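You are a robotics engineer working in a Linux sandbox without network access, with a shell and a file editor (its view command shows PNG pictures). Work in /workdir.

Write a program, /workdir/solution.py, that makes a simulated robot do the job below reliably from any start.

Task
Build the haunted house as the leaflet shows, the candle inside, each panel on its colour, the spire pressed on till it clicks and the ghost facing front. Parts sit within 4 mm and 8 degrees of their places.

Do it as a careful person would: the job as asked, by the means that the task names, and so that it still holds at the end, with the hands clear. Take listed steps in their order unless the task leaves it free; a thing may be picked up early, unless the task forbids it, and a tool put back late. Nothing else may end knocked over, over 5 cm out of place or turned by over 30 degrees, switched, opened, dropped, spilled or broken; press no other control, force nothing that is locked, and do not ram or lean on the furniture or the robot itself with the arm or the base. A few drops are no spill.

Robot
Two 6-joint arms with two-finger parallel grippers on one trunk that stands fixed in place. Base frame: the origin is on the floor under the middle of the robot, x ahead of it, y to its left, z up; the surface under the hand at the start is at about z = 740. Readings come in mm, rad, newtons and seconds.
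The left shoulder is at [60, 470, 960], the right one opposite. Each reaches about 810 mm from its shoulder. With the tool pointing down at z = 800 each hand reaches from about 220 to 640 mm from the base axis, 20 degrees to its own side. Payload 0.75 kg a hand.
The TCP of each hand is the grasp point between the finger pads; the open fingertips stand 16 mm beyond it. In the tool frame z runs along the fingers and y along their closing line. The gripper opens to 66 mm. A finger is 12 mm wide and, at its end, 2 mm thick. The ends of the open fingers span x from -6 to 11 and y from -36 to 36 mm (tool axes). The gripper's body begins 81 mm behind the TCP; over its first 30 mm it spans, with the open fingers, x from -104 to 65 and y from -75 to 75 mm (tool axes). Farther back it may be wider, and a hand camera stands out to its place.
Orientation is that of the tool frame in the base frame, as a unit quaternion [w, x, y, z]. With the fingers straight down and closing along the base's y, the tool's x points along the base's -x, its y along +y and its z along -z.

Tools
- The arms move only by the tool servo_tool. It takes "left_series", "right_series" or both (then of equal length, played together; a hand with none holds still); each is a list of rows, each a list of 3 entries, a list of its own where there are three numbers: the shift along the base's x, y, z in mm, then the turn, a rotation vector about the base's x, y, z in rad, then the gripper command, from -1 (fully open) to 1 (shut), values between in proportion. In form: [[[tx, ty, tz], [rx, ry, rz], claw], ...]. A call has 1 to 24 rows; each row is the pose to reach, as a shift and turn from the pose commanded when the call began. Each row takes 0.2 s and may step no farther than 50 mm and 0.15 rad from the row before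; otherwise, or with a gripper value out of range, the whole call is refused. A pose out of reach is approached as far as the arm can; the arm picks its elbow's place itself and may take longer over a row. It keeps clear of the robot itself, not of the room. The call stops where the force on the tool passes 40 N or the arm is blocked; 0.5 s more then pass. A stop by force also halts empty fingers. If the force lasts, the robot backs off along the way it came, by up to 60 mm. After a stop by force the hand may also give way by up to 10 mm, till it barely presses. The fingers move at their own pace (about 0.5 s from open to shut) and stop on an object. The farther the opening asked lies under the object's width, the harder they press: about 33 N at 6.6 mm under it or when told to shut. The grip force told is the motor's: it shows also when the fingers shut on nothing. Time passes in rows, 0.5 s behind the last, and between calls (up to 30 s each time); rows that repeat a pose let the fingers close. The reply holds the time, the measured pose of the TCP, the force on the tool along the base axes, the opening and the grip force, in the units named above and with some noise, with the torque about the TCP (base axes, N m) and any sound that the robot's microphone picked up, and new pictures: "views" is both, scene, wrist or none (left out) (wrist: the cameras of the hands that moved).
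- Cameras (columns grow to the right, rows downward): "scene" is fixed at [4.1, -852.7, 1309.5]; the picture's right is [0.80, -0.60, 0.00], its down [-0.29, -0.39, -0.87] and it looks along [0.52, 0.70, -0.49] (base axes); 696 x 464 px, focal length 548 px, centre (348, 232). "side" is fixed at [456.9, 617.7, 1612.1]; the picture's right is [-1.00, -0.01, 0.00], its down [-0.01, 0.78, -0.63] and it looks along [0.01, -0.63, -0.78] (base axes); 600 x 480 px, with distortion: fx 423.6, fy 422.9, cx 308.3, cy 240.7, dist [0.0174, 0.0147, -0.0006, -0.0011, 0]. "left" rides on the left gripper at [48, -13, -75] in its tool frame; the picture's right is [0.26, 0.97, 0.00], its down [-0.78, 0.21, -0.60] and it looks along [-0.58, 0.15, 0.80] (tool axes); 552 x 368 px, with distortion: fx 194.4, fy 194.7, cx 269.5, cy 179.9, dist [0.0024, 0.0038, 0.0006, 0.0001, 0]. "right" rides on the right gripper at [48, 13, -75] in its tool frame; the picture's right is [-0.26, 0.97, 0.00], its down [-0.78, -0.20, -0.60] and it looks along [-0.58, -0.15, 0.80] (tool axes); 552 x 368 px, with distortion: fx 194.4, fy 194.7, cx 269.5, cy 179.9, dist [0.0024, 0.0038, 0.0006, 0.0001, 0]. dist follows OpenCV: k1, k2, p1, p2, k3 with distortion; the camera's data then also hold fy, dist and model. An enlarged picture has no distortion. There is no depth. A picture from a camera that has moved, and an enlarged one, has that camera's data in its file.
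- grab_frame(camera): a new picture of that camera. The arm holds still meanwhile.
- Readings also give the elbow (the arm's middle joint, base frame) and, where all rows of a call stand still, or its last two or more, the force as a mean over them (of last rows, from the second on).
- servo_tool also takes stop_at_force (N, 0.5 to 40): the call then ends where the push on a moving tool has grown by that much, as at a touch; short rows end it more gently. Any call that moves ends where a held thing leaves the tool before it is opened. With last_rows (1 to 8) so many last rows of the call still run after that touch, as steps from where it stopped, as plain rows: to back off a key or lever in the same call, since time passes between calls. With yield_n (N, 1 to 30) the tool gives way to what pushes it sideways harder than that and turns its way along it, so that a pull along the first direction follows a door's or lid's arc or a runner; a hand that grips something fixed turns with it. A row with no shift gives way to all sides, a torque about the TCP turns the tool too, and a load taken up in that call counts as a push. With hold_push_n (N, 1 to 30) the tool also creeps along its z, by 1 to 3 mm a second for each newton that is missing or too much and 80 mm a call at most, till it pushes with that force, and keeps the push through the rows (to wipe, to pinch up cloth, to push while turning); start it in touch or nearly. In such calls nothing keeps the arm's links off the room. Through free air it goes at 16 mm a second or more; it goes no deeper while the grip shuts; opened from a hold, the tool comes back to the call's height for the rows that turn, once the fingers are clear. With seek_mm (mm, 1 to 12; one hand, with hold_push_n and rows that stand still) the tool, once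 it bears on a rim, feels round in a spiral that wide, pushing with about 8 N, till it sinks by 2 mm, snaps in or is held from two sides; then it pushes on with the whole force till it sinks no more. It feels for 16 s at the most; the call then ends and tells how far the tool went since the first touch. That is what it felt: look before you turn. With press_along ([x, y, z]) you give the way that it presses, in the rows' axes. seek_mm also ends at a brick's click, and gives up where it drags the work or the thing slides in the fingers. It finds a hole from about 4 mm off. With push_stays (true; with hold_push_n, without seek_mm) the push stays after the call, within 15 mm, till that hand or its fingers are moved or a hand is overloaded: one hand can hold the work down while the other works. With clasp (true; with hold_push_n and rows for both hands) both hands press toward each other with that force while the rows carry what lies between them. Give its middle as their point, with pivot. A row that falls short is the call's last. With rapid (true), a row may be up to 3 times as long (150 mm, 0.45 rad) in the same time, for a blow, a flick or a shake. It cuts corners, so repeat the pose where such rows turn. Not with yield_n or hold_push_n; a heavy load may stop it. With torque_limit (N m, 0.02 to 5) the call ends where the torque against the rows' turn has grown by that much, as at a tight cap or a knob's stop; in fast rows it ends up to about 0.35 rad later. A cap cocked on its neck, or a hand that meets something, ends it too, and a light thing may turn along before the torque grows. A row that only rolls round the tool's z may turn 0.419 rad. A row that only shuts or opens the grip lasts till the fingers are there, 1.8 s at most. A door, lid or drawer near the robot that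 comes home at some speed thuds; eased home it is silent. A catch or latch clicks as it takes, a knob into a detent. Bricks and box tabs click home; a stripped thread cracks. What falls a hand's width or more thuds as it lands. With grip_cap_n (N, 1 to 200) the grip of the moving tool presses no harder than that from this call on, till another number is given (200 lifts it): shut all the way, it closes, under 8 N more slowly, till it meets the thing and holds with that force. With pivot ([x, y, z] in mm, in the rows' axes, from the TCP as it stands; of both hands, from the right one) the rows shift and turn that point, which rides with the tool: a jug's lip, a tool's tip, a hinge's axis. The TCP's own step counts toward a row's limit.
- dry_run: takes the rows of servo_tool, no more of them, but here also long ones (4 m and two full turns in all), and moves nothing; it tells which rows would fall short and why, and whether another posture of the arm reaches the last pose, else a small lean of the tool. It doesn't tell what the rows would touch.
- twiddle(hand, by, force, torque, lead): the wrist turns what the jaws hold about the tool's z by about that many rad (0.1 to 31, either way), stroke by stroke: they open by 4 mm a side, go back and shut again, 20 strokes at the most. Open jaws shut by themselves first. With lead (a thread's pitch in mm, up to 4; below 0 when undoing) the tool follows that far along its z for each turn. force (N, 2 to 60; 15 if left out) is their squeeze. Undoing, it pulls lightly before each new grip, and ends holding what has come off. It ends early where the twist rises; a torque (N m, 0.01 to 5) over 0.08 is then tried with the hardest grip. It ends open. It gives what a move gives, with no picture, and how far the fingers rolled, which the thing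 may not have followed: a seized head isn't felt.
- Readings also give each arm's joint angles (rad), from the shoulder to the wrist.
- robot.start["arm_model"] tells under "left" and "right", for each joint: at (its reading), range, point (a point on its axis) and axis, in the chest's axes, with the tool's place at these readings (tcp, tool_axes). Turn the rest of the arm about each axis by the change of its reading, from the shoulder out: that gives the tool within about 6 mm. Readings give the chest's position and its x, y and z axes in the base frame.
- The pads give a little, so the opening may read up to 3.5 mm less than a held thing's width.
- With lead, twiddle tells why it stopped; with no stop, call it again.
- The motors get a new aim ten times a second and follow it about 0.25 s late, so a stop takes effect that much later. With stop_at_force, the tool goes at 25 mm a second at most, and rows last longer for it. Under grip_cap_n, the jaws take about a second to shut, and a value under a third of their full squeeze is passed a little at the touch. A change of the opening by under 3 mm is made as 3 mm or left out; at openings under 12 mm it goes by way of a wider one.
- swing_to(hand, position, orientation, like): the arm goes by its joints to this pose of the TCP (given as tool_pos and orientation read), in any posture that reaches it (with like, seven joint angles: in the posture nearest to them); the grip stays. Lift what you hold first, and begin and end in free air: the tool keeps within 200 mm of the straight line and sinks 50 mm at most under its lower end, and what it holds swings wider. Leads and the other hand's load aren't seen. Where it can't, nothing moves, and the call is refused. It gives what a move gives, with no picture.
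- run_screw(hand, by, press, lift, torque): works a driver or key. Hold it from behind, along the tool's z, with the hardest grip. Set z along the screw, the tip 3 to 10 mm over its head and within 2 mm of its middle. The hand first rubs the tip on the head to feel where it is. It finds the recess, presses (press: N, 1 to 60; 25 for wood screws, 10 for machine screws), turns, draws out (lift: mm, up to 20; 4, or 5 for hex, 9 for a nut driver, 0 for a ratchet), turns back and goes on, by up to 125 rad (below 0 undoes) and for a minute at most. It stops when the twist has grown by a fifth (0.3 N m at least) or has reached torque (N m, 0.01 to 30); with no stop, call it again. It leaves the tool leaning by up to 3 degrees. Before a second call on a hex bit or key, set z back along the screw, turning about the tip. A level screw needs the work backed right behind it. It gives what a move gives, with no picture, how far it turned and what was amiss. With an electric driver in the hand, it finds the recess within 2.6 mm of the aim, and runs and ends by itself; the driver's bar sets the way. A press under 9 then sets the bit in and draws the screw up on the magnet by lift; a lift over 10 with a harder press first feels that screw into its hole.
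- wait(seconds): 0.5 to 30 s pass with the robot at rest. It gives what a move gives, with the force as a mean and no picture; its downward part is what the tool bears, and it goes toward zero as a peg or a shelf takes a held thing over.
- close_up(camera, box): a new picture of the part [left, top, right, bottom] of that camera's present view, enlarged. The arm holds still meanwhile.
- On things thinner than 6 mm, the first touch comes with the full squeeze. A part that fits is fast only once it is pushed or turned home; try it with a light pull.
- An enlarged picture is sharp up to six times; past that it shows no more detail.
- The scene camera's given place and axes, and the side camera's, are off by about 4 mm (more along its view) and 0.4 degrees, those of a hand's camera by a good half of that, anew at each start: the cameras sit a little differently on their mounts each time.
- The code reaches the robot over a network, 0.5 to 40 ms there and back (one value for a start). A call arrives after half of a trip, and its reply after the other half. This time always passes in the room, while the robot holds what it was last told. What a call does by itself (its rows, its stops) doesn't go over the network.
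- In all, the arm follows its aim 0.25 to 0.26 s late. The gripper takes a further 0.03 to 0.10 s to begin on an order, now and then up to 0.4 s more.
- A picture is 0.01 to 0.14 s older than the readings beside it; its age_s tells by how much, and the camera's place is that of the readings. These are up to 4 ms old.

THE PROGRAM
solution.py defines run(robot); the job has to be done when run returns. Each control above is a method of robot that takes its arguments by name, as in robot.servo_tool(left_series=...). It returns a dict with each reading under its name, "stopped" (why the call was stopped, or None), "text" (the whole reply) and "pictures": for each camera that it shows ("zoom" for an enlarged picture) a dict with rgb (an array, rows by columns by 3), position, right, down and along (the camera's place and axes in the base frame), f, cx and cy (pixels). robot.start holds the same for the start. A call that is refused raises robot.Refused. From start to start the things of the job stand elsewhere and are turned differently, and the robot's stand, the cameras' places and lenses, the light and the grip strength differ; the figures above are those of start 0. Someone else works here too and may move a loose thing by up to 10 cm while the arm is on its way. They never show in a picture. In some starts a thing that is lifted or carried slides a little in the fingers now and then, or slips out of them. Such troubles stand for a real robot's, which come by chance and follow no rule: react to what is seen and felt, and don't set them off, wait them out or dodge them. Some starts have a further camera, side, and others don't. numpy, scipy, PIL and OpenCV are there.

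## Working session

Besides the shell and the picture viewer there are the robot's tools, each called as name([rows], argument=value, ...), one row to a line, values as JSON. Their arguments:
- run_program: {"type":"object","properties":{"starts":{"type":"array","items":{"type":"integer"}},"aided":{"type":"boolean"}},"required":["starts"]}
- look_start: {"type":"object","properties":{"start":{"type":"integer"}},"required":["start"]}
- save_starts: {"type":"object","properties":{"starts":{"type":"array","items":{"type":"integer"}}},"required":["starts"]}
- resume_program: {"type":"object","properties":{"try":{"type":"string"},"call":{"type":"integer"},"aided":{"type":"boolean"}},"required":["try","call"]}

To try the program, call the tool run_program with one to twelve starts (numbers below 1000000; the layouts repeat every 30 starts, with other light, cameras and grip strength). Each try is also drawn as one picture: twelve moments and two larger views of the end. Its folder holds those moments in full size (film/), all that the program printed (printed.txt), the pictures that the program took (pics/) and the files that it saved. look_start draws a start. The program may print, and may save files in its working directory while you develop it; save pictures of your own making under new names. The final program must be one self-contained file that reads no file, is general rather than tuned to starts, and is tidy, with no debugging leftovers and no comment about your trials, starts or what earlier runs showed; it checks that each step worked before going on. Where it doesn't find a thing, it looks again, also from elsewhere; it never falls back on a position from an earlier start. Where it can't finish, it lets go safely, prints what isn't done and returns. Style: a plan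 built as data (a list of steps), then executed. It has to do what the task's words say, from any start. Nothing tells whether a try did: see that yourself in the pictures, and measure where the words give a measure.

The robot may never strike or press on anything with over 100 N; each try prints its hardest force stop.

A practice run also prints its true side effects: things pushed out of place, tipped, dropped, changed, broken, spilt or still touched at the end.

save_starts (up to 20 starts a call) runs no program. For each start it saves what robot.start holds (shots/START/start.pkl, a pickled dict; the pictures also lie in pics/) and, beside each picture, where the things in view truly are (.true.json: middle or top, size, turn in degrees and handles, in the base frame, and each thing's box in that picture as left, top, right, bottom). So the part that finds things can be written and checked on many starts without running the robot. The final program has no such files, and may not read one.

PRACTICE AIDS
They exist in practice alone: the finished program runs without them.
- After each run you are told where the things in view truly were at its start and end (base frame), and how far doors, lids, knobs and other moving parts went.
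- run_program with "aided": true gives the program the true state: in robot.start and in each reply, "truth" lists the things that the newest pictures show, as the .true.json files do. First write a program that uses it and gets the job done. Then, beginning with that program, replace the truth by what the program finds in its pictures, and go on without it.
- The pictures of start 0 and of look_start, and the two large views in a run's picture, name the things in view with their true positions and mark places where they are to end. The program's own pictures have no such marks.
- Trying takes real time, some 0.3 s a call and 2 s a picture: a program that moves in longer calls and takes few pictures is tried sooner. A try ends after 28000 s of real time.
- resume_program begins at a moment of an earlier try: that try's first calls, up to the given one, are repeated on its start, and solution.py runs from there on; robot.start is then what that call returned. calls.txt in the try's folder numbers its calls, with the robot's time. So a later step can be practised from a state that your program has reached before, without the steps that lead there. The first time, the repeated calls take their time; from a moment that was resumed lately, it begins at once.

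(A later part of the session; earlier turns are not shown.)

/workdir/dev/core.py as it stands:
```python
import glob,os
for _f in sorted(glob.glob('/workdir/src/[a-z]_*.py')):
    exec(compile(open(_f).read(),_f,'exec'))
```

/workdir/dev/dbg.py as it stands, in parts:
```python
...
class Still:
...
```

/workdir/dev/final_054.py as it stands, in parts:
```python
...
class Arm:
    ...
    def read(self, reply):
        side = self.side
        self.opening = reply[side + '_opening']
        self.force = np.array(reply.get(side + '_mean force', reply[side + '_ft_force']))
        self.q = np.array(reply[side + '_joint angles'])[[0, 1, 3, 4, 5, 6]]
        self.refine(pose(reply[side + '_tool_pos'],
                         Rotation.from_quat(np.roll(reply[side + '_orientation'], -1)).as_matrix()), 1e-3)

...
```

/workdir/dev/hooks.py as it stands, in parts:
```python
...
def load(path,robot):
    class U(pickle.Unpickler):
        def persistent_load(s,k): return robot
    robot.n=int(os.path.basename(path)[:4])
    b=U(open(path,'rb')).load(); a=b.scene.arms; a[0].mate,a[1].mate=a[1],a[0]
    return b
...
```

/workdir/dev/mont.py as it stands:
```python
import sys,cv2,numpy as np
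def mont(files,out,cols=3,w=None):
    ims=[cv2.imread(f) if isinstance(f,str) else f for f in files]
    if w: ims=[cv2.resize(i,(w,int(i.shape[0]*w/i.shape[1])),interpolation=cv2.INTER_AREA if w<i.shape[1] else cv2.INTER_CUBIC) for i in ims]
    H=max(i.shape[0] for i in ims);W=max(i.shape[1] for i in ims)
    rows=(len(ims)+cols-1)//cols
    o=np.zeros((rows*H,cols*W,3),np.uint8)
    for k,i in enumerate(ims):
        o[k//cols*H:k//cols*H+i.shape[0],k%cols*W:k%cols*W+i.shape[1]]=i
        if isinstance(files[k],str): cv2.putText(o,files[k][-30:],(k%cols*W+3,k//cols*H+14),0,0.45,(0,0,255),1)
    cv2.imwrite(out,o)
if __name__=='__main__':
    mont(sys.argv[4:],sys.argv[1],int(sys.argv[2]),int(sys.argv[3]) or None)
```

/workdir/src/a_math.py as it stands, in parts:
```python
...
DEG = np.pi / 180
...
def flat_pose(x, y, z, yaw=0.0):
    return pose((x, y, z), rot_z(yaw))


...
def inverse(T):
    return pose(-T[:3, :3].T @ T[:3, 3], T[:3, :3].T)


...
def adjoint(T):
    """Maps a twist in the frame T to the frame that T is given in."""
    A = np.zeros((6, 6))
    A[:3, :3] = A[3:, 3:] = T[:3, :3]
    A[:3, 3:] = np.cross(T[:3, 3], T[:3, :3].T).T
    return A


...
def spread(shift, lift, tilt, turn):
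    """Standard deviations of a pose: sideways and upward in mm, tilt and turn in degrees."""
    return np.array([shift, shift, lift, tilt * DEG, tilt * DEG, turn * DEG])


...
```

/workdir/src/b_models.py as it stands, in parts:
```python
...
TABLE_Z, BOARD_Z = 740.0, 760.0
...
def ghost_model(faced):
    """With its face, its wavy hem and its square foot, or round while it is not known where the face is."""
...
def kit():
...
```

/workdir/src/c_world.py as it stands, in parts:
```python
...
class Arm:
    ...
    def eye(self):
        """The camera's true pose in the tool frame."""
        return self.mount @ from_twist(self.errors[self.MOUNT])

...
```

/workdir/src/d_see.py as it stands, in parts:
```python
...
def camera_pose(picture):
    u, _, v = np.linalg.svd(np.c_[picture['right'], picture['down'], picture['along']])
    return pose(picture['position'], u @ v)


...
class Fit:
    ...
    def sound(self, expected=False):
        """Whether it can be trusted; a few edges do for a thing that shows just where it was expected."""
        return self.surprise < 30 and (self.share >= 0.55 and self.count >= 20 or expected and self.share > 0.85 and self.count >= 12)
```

```bash
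cd /workdir && cat dev/dbg.py | head -50; sed -n 93,257p src/d_see.py; grep -n "def camera_pose" -A4 src/*.py; grep -n "def spread" -A4 src/*.py
```

```text
from core import *
import pickle,time
np.set_printoptions(precision=2,suppress=True,linewidth=200)
def draw(pic,fits,k=2):
    im=cv2.resize(pic.rgb[:,:,::-1],None,fx=k,fy=k,interpolation=cv2.INTER_CUBIC)
    for f in fits:
        if f.edges is None: continue
        u,_,_=f.edges.drawn(pic,inverse(pic.pose)@f.pose)
        for p,g in zip((u+.5)*k-.5,f.good): cv2.circle(im,(int(p[0]*16),int(p[1]*16)),7*k,(0,255,0) if g else (0,0,255),-1,cv2.LINE_AA,4)
    return im
def wire(im,pic,T,solids,col=(255,255,0),k=2,allv=False):
    view=inverse(pic.pose)@T; eye=inverse(view)[:3,3]
    for s in solids:
        fc=np.einsum('ijk,ik->ij',s.normals,unit(eye-s.ends[:,0]))
        m=((fc[:,0]>0)!=(fc[:,1]>0))|((fc.min(1)>0)&((s.normals[:,0]*s.normals[:,1]).sum(1)<0.8))
        for a,b in apply(view,s.ends[m]):
            if a[2]<3 and b[2]<3: continue
            if a[2]<3: a=b+(a-b)*(b[2]-3)/(b[2]-a[2])
            if b[2]<3: b=a+(b-a)*(a[2]-3)/(a[2]-b[2])
            u=np.clip((pic.pixels(np.array([a,b]))+.5)*k-.5,-3e4,3e4)
            cv2.line(im,tuple((u[0]*16).astype(int)),tuple((u[1]*16).astype(int)),col,1,cv2.LINE_AA,4)
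    return im
class Still:
    "a saved picture with a fixed pose"
    def __new__(cls,d):
        p=Picture.__new__(StillPic); p.rgb=d['rgb']; p.f=d['f']; p.centre=d['centre']; p.size=np.array(p.rgb.shape[1::-1])
        p.plain=p.rgb.astype(np.float32); p.log=np.log(cv2.GaussianBlur(p.plain,(0,0),.6)+BLACK_LEVEL); p.soft=cv2.blur(p.log,(5,5)); p.T=d['T']; p.d=d; return p
class StillPic(Picture):
    @property
    def pose(self): return self.T
def keep(sc,pic,name,**more):
    return dict(name=name,rgb=pic.rgb,f=pic.f,centre=pic.centre,T=pic.pose,side=pic.arm.side,hands={a.side:(a.pose,a.opening) for a in sc.arms},q=pic.arm.q,**more)
def truth(robot,name,k=0):
    return [t for t in robot.start['truth'] if name in t['name']][k]
def saved(run,n):
    import types
    d=pickle.load(open(glob.glob(f'/workdir/runs/{run}/fit/{n:03d}.pkl')[0],'rb')); d['rgb']=cv2.imdecode(d['rgb'],1); p=Still(d); p.arm=types.SimpleNamespace(balance=np.zeros(3))
    p.hands=[(None,T,fingers_model(round(o)) if h==d['side'] else hand_model(round(o))) for h,(T,o,q) in d['hands'].items()]
    return p
        drawn = np.clip(self.pixels(apply(view, ends)), -self.size, 2 * self.size)
        lengths = np.linalg.norm(drawn[:, 1] - drawn[:, 0], axis=1)
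        marks = np.arange(spacing / 2, lengths.sum(), spacing)
        which = np.searchsorted(lengths.cumsum(), marks)
        share = ((lengths.cumsum()[which] - marks) / lengths[which])[:, None]
        edges = Edges(ends[which, 0] * share + ends[which, 1] * (1 - share), unit(ends[which, 1] - ends[which, 0]), ids[which])
        pixels, _, seen = edges.drawn(self, view)
        edges = edges.only(thinned(self.holds(pixels, 4) & (seen[:, 2] > 15), 2 * most))
        if not len(edges):
            return edges
        pixels, normals, seen = edges.drawn(self, view)
        probes = (pixels + np.array([-0.3, 0.3, -2.0, 2.0])[:, None, None] * normals).reshape(-1, 2)
        scenery = scenery(T) + [(parts, T @ local, model) for local, model in parts]
        met = cast(self.pose[:3, 3], self.rays(probes) @ self.pose[:3, :3].T, scenery)
        depth, solids, owners, colours = (a.reshape(4, len(pixels), *a.shape[1:]) for a in met)
        ground = self.pose[:3, 3] + self.rays(pixels) @ self.pose[:3, :3].T * depth[..., None]
        unknown = np.isnan(colours[..., 0]) | (solids == 0) & ((np.abs(ground[..., 0] - 460) > 190) | (np.abs(ground[..., 1]) > 600))
        colours[unknown] = sample(self.soft, pixels + np.array([-6.0, 6, -6, 6])[:, None, None] * normals)[unknown] - self.arm.balance
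        reach = np.linalg.norm(seen, axis=1)
        in_view = (solids[:2] == edges.solids).any(0) & (depth[:2].min(0) > reach - 3 - reach / self.f * 6)
        in_view &= (depth[2:] > reach - 3 - reach / self.f * 25).all(0) | (owners[2:] == id(parts)).all(0)
        edges.steps = colours[3] - colours[2]
        steady = np.abs(edges.steps - (colours[1] - colours[0])).max(1) < 0.45
        plain = (np.linalg.norm(edges.steps, axis=1) > 0.12) | (edges.steps.std(1) > 0.02)
        shaded = (solids[2:] == 0).any(0) & (apply(T, edges.points)[:, 2] < TABLE_Z + SHADE) & (np.abs(edges.steps) < 0.45).all(1)
        edges.steps[shaded] -= edges.steps[shaded].mean(1, keepdims=True)
        return edges.only(thinned(in_view & steady & plain, most))

    def strength(self, edges, before, after):
        """How well the colour steps from before to after agree with those that the edges should show."""
        expected = edges.steps[:, None]
        step = after - before
        light, expected_light = step.mean(-1), expected.mean(-1)
        tint = expected - expected_light[..., None]
        tint_size = np.linalg.norm(tint, axis=-1)
        by_tint = (step * tint).sum(-1) / np.maximum(tint_size, 0.08)
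        sure = np.clip(np.abs(expected_light) / 0.35 - 0.6, 0, 1)
        by_light = sure * light * np.sign(expected_light) + (1 - sure) * 0.4 * np.abs(light)
        return (2 * by_tint + by_light) / (2 * tint_size + np.abs(expected_light) + 0.15)

    def responses(self, edges, view, reach, stride):
        """The edges' strength at steps along their normals."""
        pixels, normals, _ = edges.drawn(self, view)
        count = int(np.ceil(reach / stride))
        half = max(1, int(round(1.0 / stride)))
        steps = np.arange(-count - half, count + half + 1) * stride
        spots = pixels[:, None] + steps[None, :, None] * normals[:, None]
        along = normals[:, None, ::-1] * [1, -1]
        profile = sum(sample(self.log, spots + k * along) for k in (-1.3, 0, 1.3)) / 3
        response = self.strength(edges, profile[:, :-2 * half], profile[:, 2 * half:])
        return steps[half:-half], response * self.holds(spots[:, half:-half], 1)

    def crossing(self, edges, view, near):
        """Where, close to these offsets along the normals, the colour is halfway between both sides."""
        pixels, normals, _ = edges.drawn(self, view)
        steps = np.arange(-4, 5) * 0.5
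        spots = pixels[:, None] + (near[:, None] + steps)[..., None] * normals[:, None]
        along = normals[:, None, ::-1] * [1, -1]
        profile = sum(sample(self.plain, spots + k * along) for k in (-1.3, 0, 1.3)) / 3
        change = profile[:, -1] - profile[:, 0]
        slope = np.maximum((np.diff(profile, axis=1) * change[:, None]).sum(-1), 0) ** 2 + 1e-9
        return near + (slope * (steps[1:] - 0.25)).sum(1) / slope.sum(1)

    def fit(self, parts, T, cover, scenery):
        """Fits the parts as one body, from pose T with this covariance in that frame; scenery(T) tells what else is there."""
        camera = inverse(self.pose)
        edges = self.outline(parts, T, scenery)
        if len(edges) < 12:
            return Fit(T)
        J = edges.gradient(self, camera @ T)
        doubt = np.sqrt(np.einsum('ij,jk,ik->i', J, cover, J))
        reach = float(np.clip(3 * np.percentile(doubt, 80), 4, 90))
        x, prior = self.vote(edges, camera @ T, cover, reach), np.linalg.inv(cover + 1e-10 * np.eye(6))
        for turn, width in enumerate([min(max(reach / 4, 3), 10), min(max(reach / 8, 2.5), 5), 2.5, 2, 2]):
            if turn in (0, 3) and np.abs(J @ x).max() > 1.5:
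                edges = self.outline(parts, T @ from_twist(x), scenery)
                if len(edges) < 12:
                    return Fit(T)
            view = camera @ T @ from_twist(x)
            J = edges.gradient(self, view)
            steps, response = self.responses(edges, view, width + 1, 0.5)
            peaks = (response[:, 1:-1] >= response[:, :-2]) & (response[:, 1:-1] > response[:, 2:])
            rating = np.minimum(response[:, 1:-1], 0.7) * peaks * np.exp(-0.5 * (steps[1:-1] / width) ** 2)
            best = rating.argmax(1)
            power = (response[:, 1:-1] * peaks)[np.arange(len(edges)), best]
            offsets, sure = self.crossing(edges, view, steps[best + 1]), np.clip(power / 0.15 - 0.6, 0, 1)
            step = np.zeros(6)
            for _ in range(4):
                miss = offsets - J @ step
                weights = sure / (1 + (miss / (0.45 * width)) ** 2) ** 2
                information = (J.T * weights) @ J / EDGE_NOISE ** 2
                step = np.linalg.solve(information + prior, (J.T * weights) @ offsets / EDGE_NOISE ** 2 - prior @ x)
            x = to_twist(from_twist(x) @ from_twist(step))
        good = (sure > 0.4) & (np.abs(miss) < np.maximum(1.3, 0.6 * self.f / edges.drawn(self, view)[2][:, 2]))
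        measured = x + np.linalg.lstsq(information, prior @ x, rcond=1e-9)[0]
        contrast = np.minimum((edges.steps ** 2).sum(1), 0.3) * (edges.steps.std(1) > 1e-6)
        share = np.average(good, weights=contrast + 0.01)
        return Fit(T @ from_twist(x), measured, information, share, int(good.sum()), float(x @ prior @ x), edges, good)

    def vote(self, edges, view, cover, reach):
        """The twist, among those that the covariance allows, that lays most edges on the picture's."""
        J = edges.gradient(self, view)
        few = thinned(np.ones(len(edges)), 220)
        stride = max(1.0, reach / 30)
        steps, response = self.responses(edges.only(few), view, reach * 1.3, stride)
        response = np.clip(response, -0.15, 0.45).astype(np.float32)
        values, vectors = np.linalg.eigh(cover)
        root = vectors * np.sqrt(np.maximum(values, 0))
        lever = J[few] @ root
        random = np.random.default_rng(1)
        guesses = np.zeros((1, 6))
        for blur, size in ((reach / 8, 1.2), (reach / 14, 0.45), (reach / 28, 0.2), (0, 0.07)):
            table = cv2.dilate(response, np.ones((1, 2 * int(blur / stride) + 1), np.uint8))
            trials = np.r_[guesses, np.repeat(guesses, 2400 // len(guesses), 0) + size * random.normal(size=(2400, 6))]
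            at = np.rint((trials @ lever.T - steps[0]) / stride).astype(int).clip(0, len(steps) - 1)
            scores = table[np.arange(len(few)), at].mean(1) - 0.002 * (trials ** 2).sum(1)
            guesses = trials[np.argsort(-scores)[:24]]
        return root @ guesses[0]


EDGE_NOISE = 1.5
SHADE = 18.0    # up to this height over the table a thing's shade may turn a faint edge's step of light round


@dataclass
class Edges:
    points: np.ndarray
    directions: np.ndarray
    solids: np.ndarray
    steps: np.ndarray = None    # the change of colour across each one

    def __len__(self):
        return len(self.points)

    def only(self, which):
        return Edges(*(None if a is None else a[which] for a in vars(self).values()))

    def drawn(self, picture, view):
        """Their pixels, their normals in the picture and their places in the camera's frame."""
        seen = apply(view, self.points)
        pixels = picture.pixels(seen)
        along = unit(picture.pixels(seen + 0.1 * self.directions @ view[:3, :3].T) - pixels)
        return pixels, along[:, ::-1] * [-1, 1], seen

    def gradient(self, picture, view):
        """How a twist of the thing moves each edge along its normal, in pixels."""
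        _, normals, seen = self.drawn(picture, view)
        g = picture.f / seen[:, 2:] * np.c_[normals, -(normals * seen[:, :2]).sum(1) / seen[:, 2]] @ view[:3, :3]
        return np.c_[g, np.cross(self.points, g)]


@dataclass
class Fit:
    pose: np.ndarray
    twist: np.ndarray = None
    information: np.ndarray = None
    share: float = 0.0
    count: int = 0
    surprise: float = 0.0
    edges: Edges = None
    good: np.ndarray = None

    def sound(self, expected=False):
        """Whether it can be trusted; a few edges do for a thing that shows just where it was expected."""
        return self.surprise < 30 and (self.share >= 0.55 and self.count >= 20 or expected and self.share > 0.85 and self.count >= 12)
src/d_see.py:5:def camera_pose(picture):
src/d_see.py-6-    u, _, v = np.linalg.svd(np.c_[picture['right'], picture['down'], picture['along']])
src/d_see.py-7-    return pose(picture['position'], u @ v)
src/d_see.py-8-
src/d_see.py-9-
src/a_math.py:141:def spread(shift, lift, tilt, turn):
src/a_math.py-142-    """Standard deviations of a pose: sideways and upward in mm, tilt and turn in degrees."""
src/a_math.py-143-    return np.array([shift, shift, lift, tilt * DEG, tilt * DEG, turn * DEG])
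src/a_math.py-144-
src/a_math.py-145-
```

```bash
cd /workdir && cat > dev/endfit.py <<'E'
"measures pumpkin and spire against the house in the last pictures: endfit.py RUN < rows"
from dbg import *
import sys,json,types,re
K=kit(); K['ghost']=ghost_model(True)
SE={'post 1':(-50,-10,0,0),'post 2':(50,-10,0,0),'post 3':(-50,90,0,0),'post 4':(50,90,0,0),'yellow panel':(-50,40,0,90),'green panel':(0,90,0,0),'orange panel':(0,-10,0,0),'purple panel':(50,40,0,90),'roof':(0,40,106,0),'spire':(0,40,176,0),'pumpkin':(-50,-56,0,0),'ghost':(106,-25.6,0,0),'tree':(-108,40,0,0),'fence 1':(-85,-95,0,0),'fence 2':(85,-95,0,0),'base':(0,0,0,0)}
SE={k:flat_pose(*v[:3],v[3]*DEG) for k,v in SE.items()}
for line in sys.stdin:
    v=np.array(line.split(),float); s=int(v[0]); B=flat_pose(v[1],v[2],TABLE_Z+32,v[4]*DEG)
    files=sorted(glob.glob(f'/workdir/runs/{sys.argv[1]}_start{s}/pics/*_zoom.png'),key=lambda f:int(re.findall(r'(\d+)_zoom',f)[0]))[-4:]
    acc={n:[np.zeros((3,3)),np.zeros(3),0] for n in ('pumpkin','spire')}
    for f in files:
        j=json.load(open(f[:-4]+'.json')); p=Still(dict(rgb=cv2.imread(f)[:,:,::-1].copy(),f=j['f'],centre=np.array([j['cx'],j['cy']])-.5,T=camera_pose(j))); p.arm=types.SimpleNamespace(balance=np.zeros(3))
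        parts=[(T,K[n]) for n,T in SE.items() if n not in acc]
        A=adjoint(inverse(B)@p.pose); T=B; fit=None
        for cov in (A@np.diag(np.r_[8,8,8,[3.5*DEG]*3]**2)@A.T, A@np.diag(np.r_[3,3,3,[1*DEG]*3]**2)@A.T, np.diag(spread(2,2,1,1)**2)):
            fit=p.fit(parts,T,cov,lambda T:[(None,T@SE[n],K[n]) for n in acc]); T=fit.pose
        if fit.share<0.6: continue
        for n,a in acc.items():
            g=p.fit([(np.eye(4),K[n])],T@SE[n],np.diag(spread(4,4,.3,.3)**2),lambda _:[(None,T@SE[m],K[m]) for m in SE if m!=n])
            if g.sound() and g.share>0.6:
                I=g.information[:3,:3]; a[0]+=I; a[1]+=I@g.twist[:3]; a[2]+=1
    print(s,*[f'{n}: {np.linalg.solve(a[0]+np.eye(3)/16,a[1]).round(1)} from {a[2]} pictures;' for n,a in acc.items()],flush=True)
E
cd dev && python endfit.py 054 < /tmp/rows.txt
```

```text
231 pumpkin: [-0.2 -0.4 -0.1] from 2 pictures; spire: [ 0.7 -0.   0.2] from 3 pictures;
232 pumpkin: [0. 0. 0.] from 0 pictures; spire: [0. 0. 0.] from 0 pictures;
233 pumpkin: [-0.3 -0.7  0.3] from 3 pictures; spire: [-0.3 -0.   0.3] from 2 pictures;
234 pumpkin: [-0.  -0.3  1.1] from 1 pictures; spire: [0.7 0.9 0.3] from 1 pictures;
235 pumpkin: [-0.6  1.1  0. ] from 2 pictures; spire: [-0.8 -0.5 -0.9] from 1 pictures;
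236 pumpkin: [-0.1 -0.2  0.4] from 2 pictures; spire: [-0.1 -0.6 -0.1] from 2 pictures;
237 pumpkin: [ 0.1 -0.8  0.7] from 3 pictures; spire: [0. 0. 0.] from 0 pictures;
238 pumpkin: [ 0.2 -0.5 -0.1] from 3 pictures; spire: [-0.5  0.5 -0.9] from 3 pictures;
239 pumpkin: [-0.2  0.   0. ] from 3 pictures; spire: [-0.5 -0.1  0.2] from 2 pictures;
240 pumpkin: [-0.5  0.   0.6] from 3 pictures; spire: [ 0.2  0.5 -0.3] from 1 pictures;
241 pumpkin: [-0.9 -0.1  0.5] from 3 pictures; spire: [-2.8 -0.6  0. ] from 2 pictures;
242 pumpkin: [-0.6 -0.3 -0.1] from 3 pictures; spire: [ 0.7 -0.5 -0.6] from 2 pictures;
```

```bash
cd /workdir/dev && sed -e 's/\[-4:\]/[-26:]/' -e 's/if fit.share<0.6: continue/if fit.share<0.55: continue/' endfit.py > endfit2.py && grep -E '^(232|237)' /tmp/rows.txt | python endfit2.py 054; cd ..; python dev/mont.py /tmp/m3.png 4 450 $(ls runs/054_start232/pics/*.png | sort -V | tail -4) $(ls runs/054_start237/pics/*.png | sort -V | tail -4); python - <<'E'
import cv2,glob,numpy as np
m=cv2.imread('/tmp/m3.png'); row=[]
for s,(x,y) in ((232,(0.66,0.56)),(237,(0.6,0.53))):
    im=cv2.imread(glob.glob(f'/workdir/runs/054_start{s}/film/11_*')[0]); h,w=im.shape[:2]; cx,cy=int(x*w),int(y*h)
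    row.append(cv2.resize(im[cy-110:cy+110,cx-130:cx+130],(m.shape[1]//2,int(m.shape[1]//2*220/260)),interpolation=cv2.INTER_CUBIC))
cv2.imwrite('/tmp/m3.png',np.vstack([m[:,:2*(m.shape[1]//2)],np.hstack(row)]))
E
```

```text
232 pumpkin: [-0.3 -0.2  0. ] from 3 pictures; spire: [ 0.3 -2.7 -3.4] from 4 pictures;
237 pumpkin: [ 0.3 -0.8  0.3] from 6 pictures; spire: [0. 0. 0.] from 0 pictures;
```

View /tmp/m3.png

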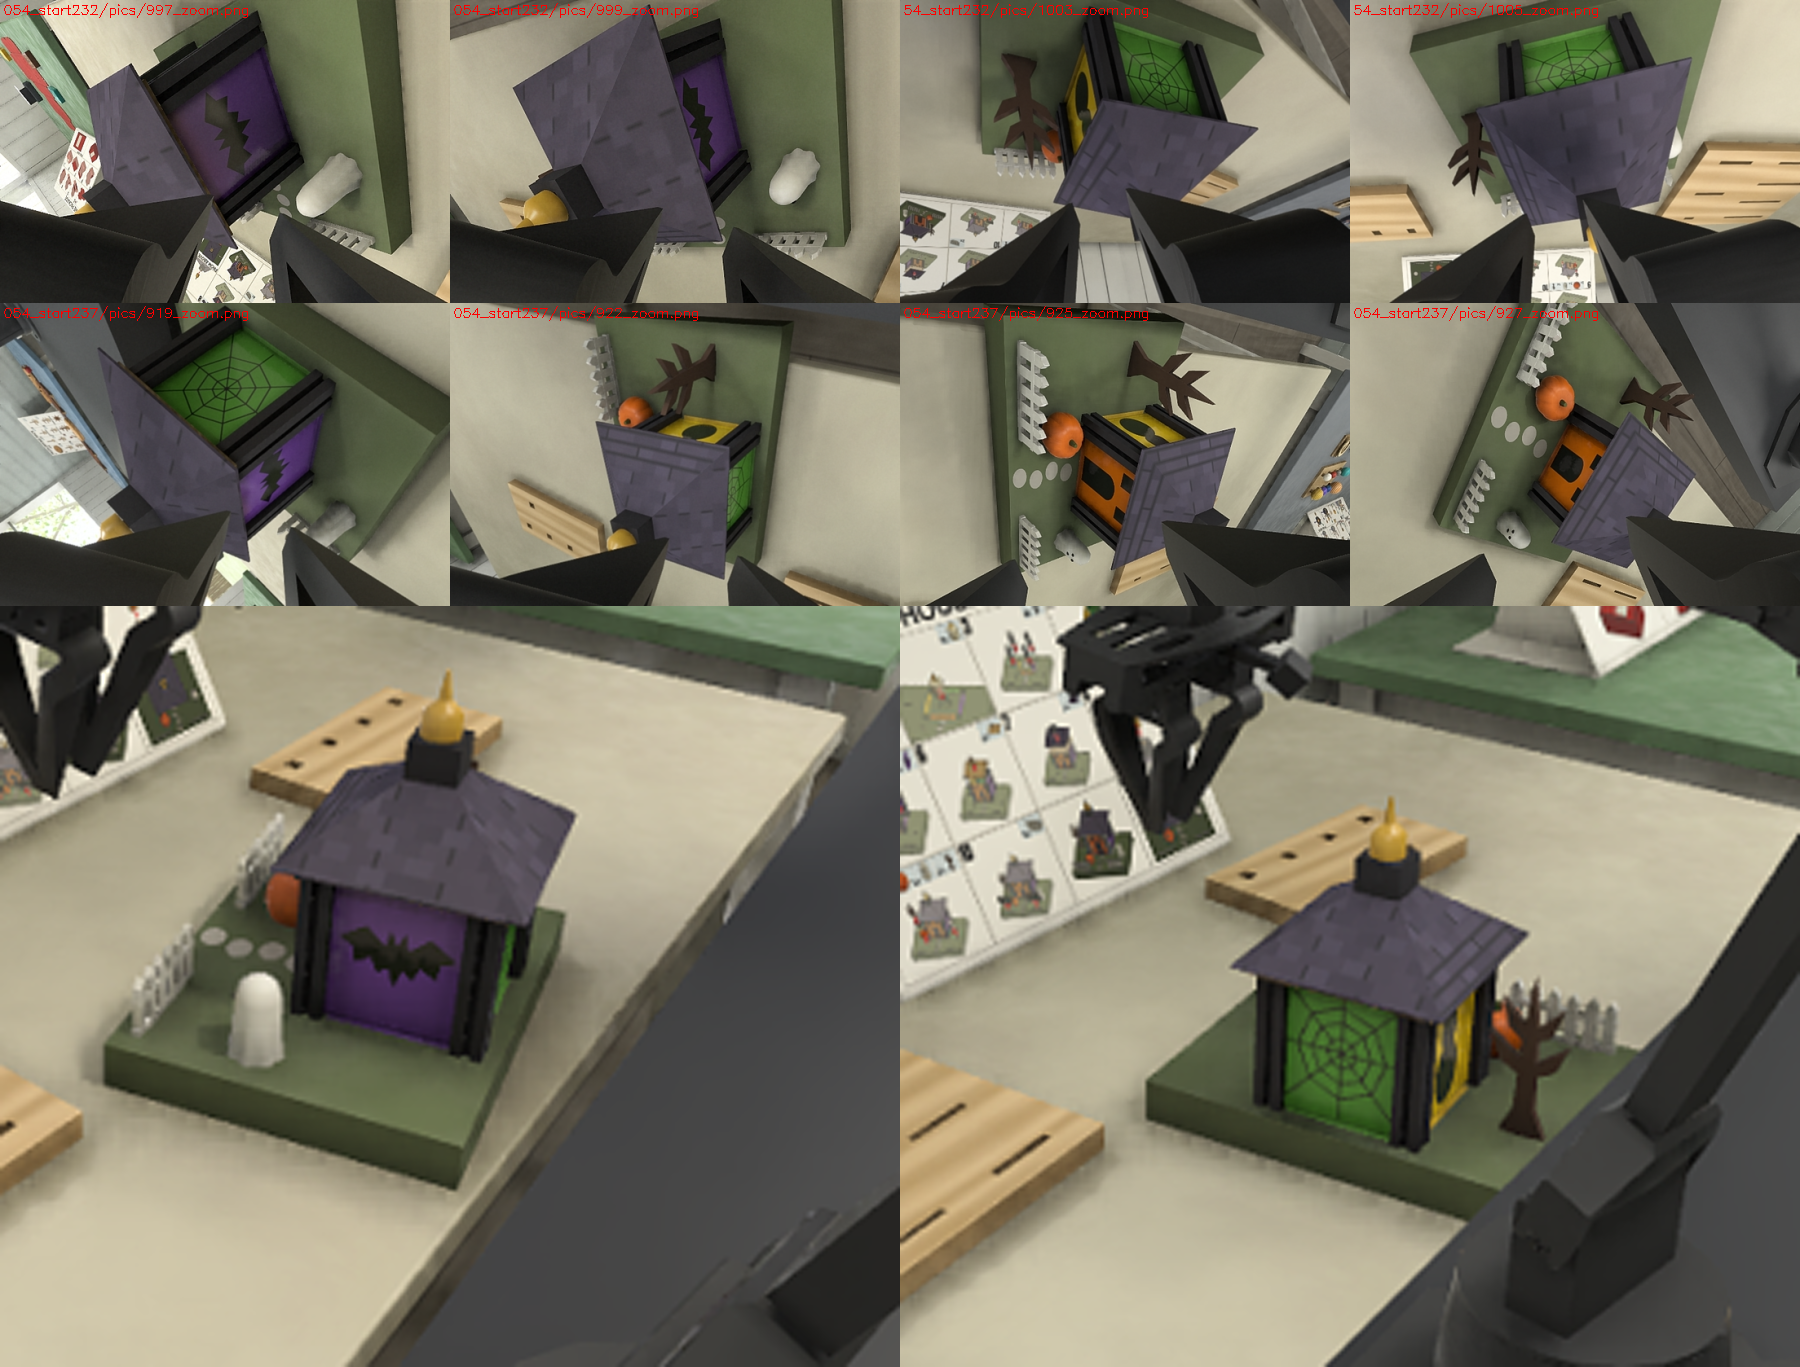

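```bash
cd /workdir && cat > solution.py <<'E'
def run(robot):
    for thing in robot.grab_frame(camera='scene')['truth']:
        if any(word in thing['name'] for word in ('spire', 'pumpkin', 'roof', 'base')):
            print(thing)
E
tail -1 runs/054_start232/calls.txt runs/054_start237/calls.txt 2>/dev/null || (tail -n1 runs/054_start232/calls.txt; tail -n1 runs/054_start237/calls.txt)
```

```text
948 1523.5 s servo_tool
871 1446.0 s servo_tool
```

resume_program(try="054_start232", call=948, aided=true)

```text
start 232: the program ran to its end; ended at 1524 s after 1 calls; force stops 0; side effects: none; picture: runs/055_start232/film.png
truly, at the start (base frame, mm): haunted house base middle [497.0, 52.0, 761.0], turned 104.0 degrees; battery candle middle [321.0, 290.0, 767.0], turned -83.0 degrees; corner post middle [575.0, -209.0, 810.0], turned -92.0 degrees; corner post middle [573.0, -267.0, 810.0], turned -92.0 degrees; corner post middle [570.0, -325.0, 810.0], turned -92.0 degrees; corner post middle [568.0, -383.0, 810.0], turned -92.0 degrees; door panel middle [571.0, 447.0, 795.0], turned -96.0 degrees; bat panel middle [475.0, 456.0, 795.0], turned -96.0 degrees; cat panel middle [619.0, 442.0, 795.0], turned -96.0 degrees; web panel middle [523.0, 451.0, 795.0], turned -96.0 degrees; ceiling plate middle [346.0, 459.0, 784.0], turned -180.0 degrees; house roof middle [379.0, -413.0, 775.0], turned -92.0 degrees; bare tree middle [609.0, 318.0, 811.0], turned -96.0 degrees; little ghost middle [502.0, -351.0, 780.0], turned -92.0 degrees; picket fence middle [466.0, 332.0, 773.0], turned -96.0 degrees; picket fence middle [537.0, 325.0, 773.0], turned -96.0 degrees
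truly, at the end (base frame, mm): haunted house base middle [374.0, 67.0, 761.0], turned 100.0 degrees; battery candle middle [333.0, 61.0, 785.0], turned -160.0 degrees; corner post middle [393.0, 20.0, 822.0], turned -80.0 degrees; corner post middle [375.0, 118.0, 822.0], turned -79.0 degrees; corner post middle [294.0, 2.0, 822.0], turned 10.0 degrees; corner post middle [276.0, 100.0, 822.0], turned 10.0 degrees; door panel middle [383.0, 69.0, 821.0], turned 100.0 degrees; bat panel middle [325.0, 109.0, 821.0], turned -170.0 degrees; cat panel middle [343.0, 11.0, 821.0], turned -169.0 degrees; web panel middle [285.0, 52.0, 821.0], turned 100.0 degrees; ceiling plate middle [335.0, 61.0, 916.0], turned 100.0 degrees; house roof middle [334.0, 61.0, 913.0], turned 101.0 degrees; bare tree middle [354.0, -46.0, 823.0], turned -80.0 degrees; little ghost middle [380.0, 176.0, 792.0], turned 99.0 degrees; picket fence middle [483.0, 0.0, 785.0], turned 100.0 degrees; picket fence middle [452.0, 168.0, 785.0], turned -80.0 degrees
{'name': 'haunted house base', 'centre': [374.0, 67.0, 761.0], 'size': [280.0, 220.0, 43.0], 'yaw': 100.0, 'tilt': 0, 'foot_top_z': [740.0, 783.0]}
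{'name': 'house roof', 'centre': [334.0, 61.0, 913.0], 'size': [148.0, 148.0, 70.0], 'yaw': 101.0, 'tilt': 0, 'foot_top_z': [878.0, 948.0]}
```

resume_program(try="054_start237", call=871, aided=true)

```text
start 237: the program ran to its end; ended at 1446 s after 1 calls; force stops 0; side effects: none; picture: runs/056_start237/film.png
truly, at the start (base frame, mm): haunted house base middle [492.0, 88.0, 761.0], turned -6.0 degrees; battery candle middle [332.0, 331.0, 767.0], turned 47.0 degrees; corner post middle [624.0, -115.0, 810.0], turned -96.0 degrees; corner post middle [618.0, -173.0, 810.0], turned -96.0 degrees; corner post middle [612.0, -230.0, 810.0], turned -96.0 degrees; corner post middle [606.0, -288.0, 810.0], turned -96.0 degrees; door panel middle [589.0, 478.0, 795.0], turned -89.0 degrees; bat panel middle [493.0, 477.0, 795.0], turned -89.0 degrees; cat panel middle [637.0, 479.0, 795.0], turned -89.0 degrees; web panel middle [541.0, 477.0, 795.0], turned -89.0 degrees; ceiling plate middle [333.0, 512.0, 784.0], turned -153.0 degrees; house roof middle [365.0, -156.0, 775.0], turned -108.0 degrees; bare tree middle [642.0, 355.0, 811.0], turned -89.0 degrees; little ghost middle [500.0, -357.0, 773.0], turned 178.0 degrees; picket fence middle [498.0, 353.0, 773.0], turned -89.0 degrees; picket fence middle [570.0, 354.0, 773.0], turned -89.0 degrees
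truly, at the end (base frame, mm): haunted house base middle [346.0, 122.0, 761.0], turned 4.0 degrees; battery candle middle [343.0, 163.0, 785.0], turned -148.0 degrees; corner post middle [297.0, 107.0, 822.0], turned 4.0 degrees; corner post middle [397.0, 116.0, 822.0], turned 4.0 degrees; corner post middle [289.0, 207.0, 822.0], turned 5.0 degrees; corner post middle [389.0, 215.0, 822.0], turned -85.0 degrees; door panel middle [347.0, 112.0, 821.0], turned 5.0 degrees; bat panel middle [393.0, 165.0, 821.0], turned -86.0 degrees; cat panel middle [293.0, 157.0, 821.0], turned -86.0 degrees; web panel middle [339.0, 212.0, 821.0], turned 5.0 degrees; ceiling plate middle [342.0, 161.0, 916.0], turned 94.0 degrees; house roof middle [342.0, 160.0, 913.0], turned 5.0 degrees; bare tree middle [235.0, 153.0, 823.0], turned 4.0 degrees; little ghost middle [454.0, 105.0, 792.0], turned 4.0 degrees; picket fence middle [269.0, 20.0, 785.0], turned -175.0 degrees; picket fence middle [438.0, 33.0, 785.0], turned 4.0 degrees
{'name': 'haunted house base', 'centre': [346.0, 122.0, 761.0], 'size': [280.0, 220.0, 43.0], 'yaw': 4.0, 'tilt': 0, 'foot_top_z': [740.0, 783.0]}
{'name': 'house roof', 'centre': [342.0, 160.0, 913.0], 'size': [148.0, 148.0, 70.0], 'yaw': 5.0, 'tilt': 0, 'foot_top_z': [878.0, 948.0]}
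```

```bash
cd /workdir && cp dev/final_054.py solution.py && cmp solution.py runs/054_start242/solution.py && echo restored
```

```text
restored
```

```bash
cd /workdir && cat > solution.py <<'E'
import numpy as np
def run(robot):
    reply = robot.grab_frame(camera='scene')
    cam = reply['pictures']['scene']
    roof = np.array([t for t in reply['truth'] if 'roof' in t['name']][0]['centre'])
    for dz, half in ((55, 40), (-60, 110)):
        d = roof + [0, 0, dz] - cam['position']
        u, v = (np.array([cam['cx'], cam['cy']]) + cam['f'] * np.array([d @ cam['right'], d @ cam['down']]) / (d @ cam['along'])).astype(int).tolist()
        truth = robot.close_up(camera='scene', box=[u - half, v - half, u + half, v + half])['truth']
        print([t['name'] for t in truth])
        print([t for t in truth if 'spire' in t['name'] or 'pumpkin' in t['name']])
E
```

```text
(no output)
```

resume_program(try="054_start232", call=948, aided=true)

```text
start 232: the program ran to its end; ended at 1524 s after 3 calls; force stops 0; side effects: none; picture: runs/057_start232/film.png
truly, at the start (base frame, mm): haunted house base middle [497.0, 52.0, 761.0], turned 104.0 degrees; battery candle middle [321.0, 290.0, 767.0], turned -83.0 degrees; corner post middle [575.0, -209.0, 810.0], turned -92.0 degrees; corner post middle [573.0, -267.0, 810.0], turned -92.0 degrees; corner post middle [570.0, -325.0, 810.0], turned -92.0 degrees; corner post middle [568.0, -383.0, 810.0], turned -92.0 degrees; door panel middle [571.0, 447.0, 795.0], turned -96.0 degrees; bat panel middle [475.0, 456.0, 795.0], turned -96.0 degrees; cat panel middle [619.0, 442.0, 795.0], turned -96.0 degrees; web panel middle [523.0, 451.0, 795.0], turned -96.0 degrees; ceiling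 plate middle [346.0, 459.0, 784.0], turned -180.0 degrees; house roof middle [379.0, -413.0, 775.0], turned -92.0 degrees; bare tree middle [609.0, 318.0, 811.0], turned -96.0 degrees; little ghost middle [502.0, -351.0, 780.0], turned -92.0 degrees; picket fence middle [466.0, 332.0, 773.0], turned -96.0 degrees; picket fence middle [537.0, 325.0, 773.0], turned -96.0 degrees
truly, at the end (base frame, mm): haunted house base middle [374.0, 67.0, 761.0], turned 100.0 degrees; corner post middle [375.0, 118.0, 822.0], turned -79.0 degrees; corner post middle [294.0, 2.0, 822.0], turned 10.0 degrees; corner post middle [276.0, 100.0, 822.0], turned 10.0 degrees; bat panel middle [325.0, 109.0, 821.0], turned -170.0 degrees; web panel middle [285.0, 52.0, 821.0], turned 100.0 degrees; ceiling plate middle [335.0, 61.0, 916.0], turned 100.0 degrees; house roof middle [334.0, 61.0, 913.0], turned 101.0 degrees; bare tree middle [354.0, -46.0, 823.0], turned -80.0 degrees; little ghost middle [380.0, 176.0, 792.0], turned 99.0 degrees; picket fence middle [483.0, 0.0, 785.0], turned 100.0 degrees; picket fence middle [452.0, 168.0, 785.0], turned -80.0 degrees; toy pumpkin middle [438.0, 28.0, 792.0], turned -140.0 degrees; roof spire middle [335.0, 61.0, 968.0], turned 101.0 degrees; slotted block middle [544.0, 387.0, 750.0], turned -96.0 degrees; post block middle [537.0, -295.0, 750.0], turned -92.0 degrees
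['haunted house base', 'corner post', 'corner post', 'corner post', 'corner post', 'bat panel', 'web panel', 'house roof', 'bare tree', 'little ghost', 'picket fence', 'picket fence', 'toy pumpkin', 'roof spire', 'slotted block', 'post block']
[{'name': 'toy pumpkin', 'centre': [438.0, 28.0, 792.0], 'size': [42.0, 42.0, 40.0], 'yaw': -140.0, 'tilt': 0, 'foot_top_z': [772.0, 812.0]}, {'name': 'roof spire', 'centre': [335.0, 61.0, 968.0], 'size': [24.0, 24.0, 40.0], 'yaw': 101.0, 'tilt': 0, 'foot_top_z': [948.0, 988.0]}]
['haunted house base', 'corner post', 'corner post', 'corner post', 'corner post', 'bat panel', 'web panel', 'ceiling plate', 'house roof', 'bare tree', 'little ghost', 'picket fence', 'picket fence', 'toy pumpkin', 'roof spire', 'slotted block']
[{'name': 'toy pumpkin', 'centre': [438.0, 28.0, 792.0], 'size': [42.0, 42.0, 40.0], 'yaw': -140.0, 'tilt': 0, 'foot_top_z': [772.0, 812.0]}, {'name': 'roof spire', 'centre': [335.0, 61.0, 968.0], 'size': [24.0, 24.0, 40.0], 'yaw': 101.0, 'tilt': 0, 'foot_top_z': [948.0, 988.0]}]
```

```bash
cd /workdir && cp solution.py dev/probe.py && cp dev/final_054.py solution.py && cmp solution.py runs/054_start242/solution.py && echo restored
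```

```text
restored
```

```bash
cd /workdir && cp dev/probe.py solution.py
```

```text
(no output)
```

resume_program(try="054_start237", call=871, aided=true)

```text
start 237: the program ran to its end; ended at 1446 s after 3 calls; force stops 0; side effects: none; picture: runs/058_start237/film.png
truly, at the start (base frame, mm): haunted house base middle [492.0, 88.0, 761.0], turned -6.0 degrees; battery candle middle [332.0, 331.0, 767.0], turned 47.0 degrees; corner post middle [624.0, -115.0, 810.0], turned -96.0 degrees; corner post middle [618.0, -173.0, 810.0], turned -96.0 degrees; corner post middle [612.0, -230.0, 810.0], turned -96.0 degrees; corner post middle [606.0, -288.0, 810.0], turned -96.0 degrees; door panel middle [589.0, 478.0, 795.0], turned -89.0 degrees; bat panel middle [493.0, 477.0, 795.0], turned -89.0 degrees; cat panel middle [637.0, 479.0, 795.0], turned -89.0 degrees; web panel middle [541.0, 477.0, 795.0], turned -89.0 degrees; ceiling plate middle [333.0, 512.0, 784.0], turned -153.0 degrees; house roof middle [365.0, -156.0, 775.0], turned -108.0 degrees; bare tree middle [642.0, 355.0, 811.0], turned -89.0 degrees; little ghost middle [500.0, -357.0, 773.0], turned 178.0 degrees; picket fence middle [498.0, 353.0, 773.0], turned -89.0 degrees; picket fence middle [570.0, 354.0, 773.0], turned -89.0 degrees
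truly, at the end (base frame, mm): haunted house base middle [346.0, 122.0, 761.0], turned 4.0 degrees; corner post middle [297.0, 107.0, 822.0], turned 4.0 degrees; corner post middle [397.0, 116.0, 822.0], turned 4.0 degrees; corner post middle [289.0, 207.0, 822.0], turned 5.0 degrees; corner post middle [389.0, 215.0, 822.0], turned -85.0 degrees; door panel middle [347.0, 112.0, 821.0], turned 5.0 degrees; cat panel middle [293.0, 157.0, 821.0], turned -86.0 degrees; web panel middle [339.0, 212.0, 821.0], turned 5.0 degrees; ceiling plate middle [342.0, 161.0, 916.0], turned 94.0 degrees; house roof middle [342.0, 160.0, 913.0], turned 5.0 degrees; bare tree middle [235.0, 153.0, 823.0], turned 4.0 degrees; little ghost middle [454.0, 105.0, 792.0], turned 4.0 degrees; picket fence middle [269.0, 20.0, 785.0], turned -175.0 degrees; picket fence middle [438.0, 33.0, 785.0], turned 4.0 degrees; toy pumpkin middle [301.0, 62.0, 792.0], turned 40.0 degrees; roof spire middle [342.0, 161.0, 968.0], turned -26.0 degrees
['haunted house base', 'corner post', 'corner post', 'corner post', 'corner post', 'door panel', 'cat panel', 'web panel', 'house roof', 'bare tree', 'little ghost', 'picket fence', 'picket fence', 'toy pumpkin', 'roof spire', 'slotted block']
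[{'name': 'toy pumpkin', 'centre': [301.0, 62.0, 792.0], 'size': [42.0, 42.0, 40.0], 'yaw': 40.0, 'tilt': 0, 'foot_top_z': [772.0, 812.0]}, {'name': 'roof spire', 'centre': [342.0, 161.0, 968.0], 'size': [24.0, 24.0, 40.0], 'yaw': -26.0, 'tilt': 0, 'foot_top_z': [948.0, 988.0]}]
['haunted house base', 'corner post', 'corner post', 'corner post', 'corner post', 'door panel', 'cat panel', 'web panel', 'ceiling plate', 'house roof', 'bare tree', 'little ghost', 'picket fence', 'picket fence', 'toy pumpkin', 'roof spire']
[{'name': 'toy pumpkin', 'centre': [301.0, 62.0, 792.0], 'size': [42.0, 42.0, 40.0], 'yaw': 40.0, 'tilt': 0, 'foot_top_z': [772.0, 812.0]}, {'name': 'roof spire', 'centre': [342.0, 161.0, 968.0], 'size': [24.0, 24.0, 40.0], 'yaw': -26.0, 'tilt': 0, 'foot_top_z': [948.0, 988.0]}]
```

```bash
cd /workdir && cp dev/final_054.py solution.py && cmp solution.py runs/054_start242/solution.py && echo restored && python -c "import ast;ast.parse(open('solution.py').read())" && head -6 solution.py && grep -nE "open\(|pickle|truth|hooks|/workdir|^ *L\(" solution.py
```

```text
restored
"""Builds the haunted house kit with two soft arms and their hand cameras.

Every thing is modelled as convex solids. Their outlines are fitted to the hand cameras' pictures,
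and one Kalman filter holds the things' poses together with the arms' calibration. The job itself
is the list PLAN at the end of this file. Lengths are in mm, angles in rad unless named degrees.
"""
```

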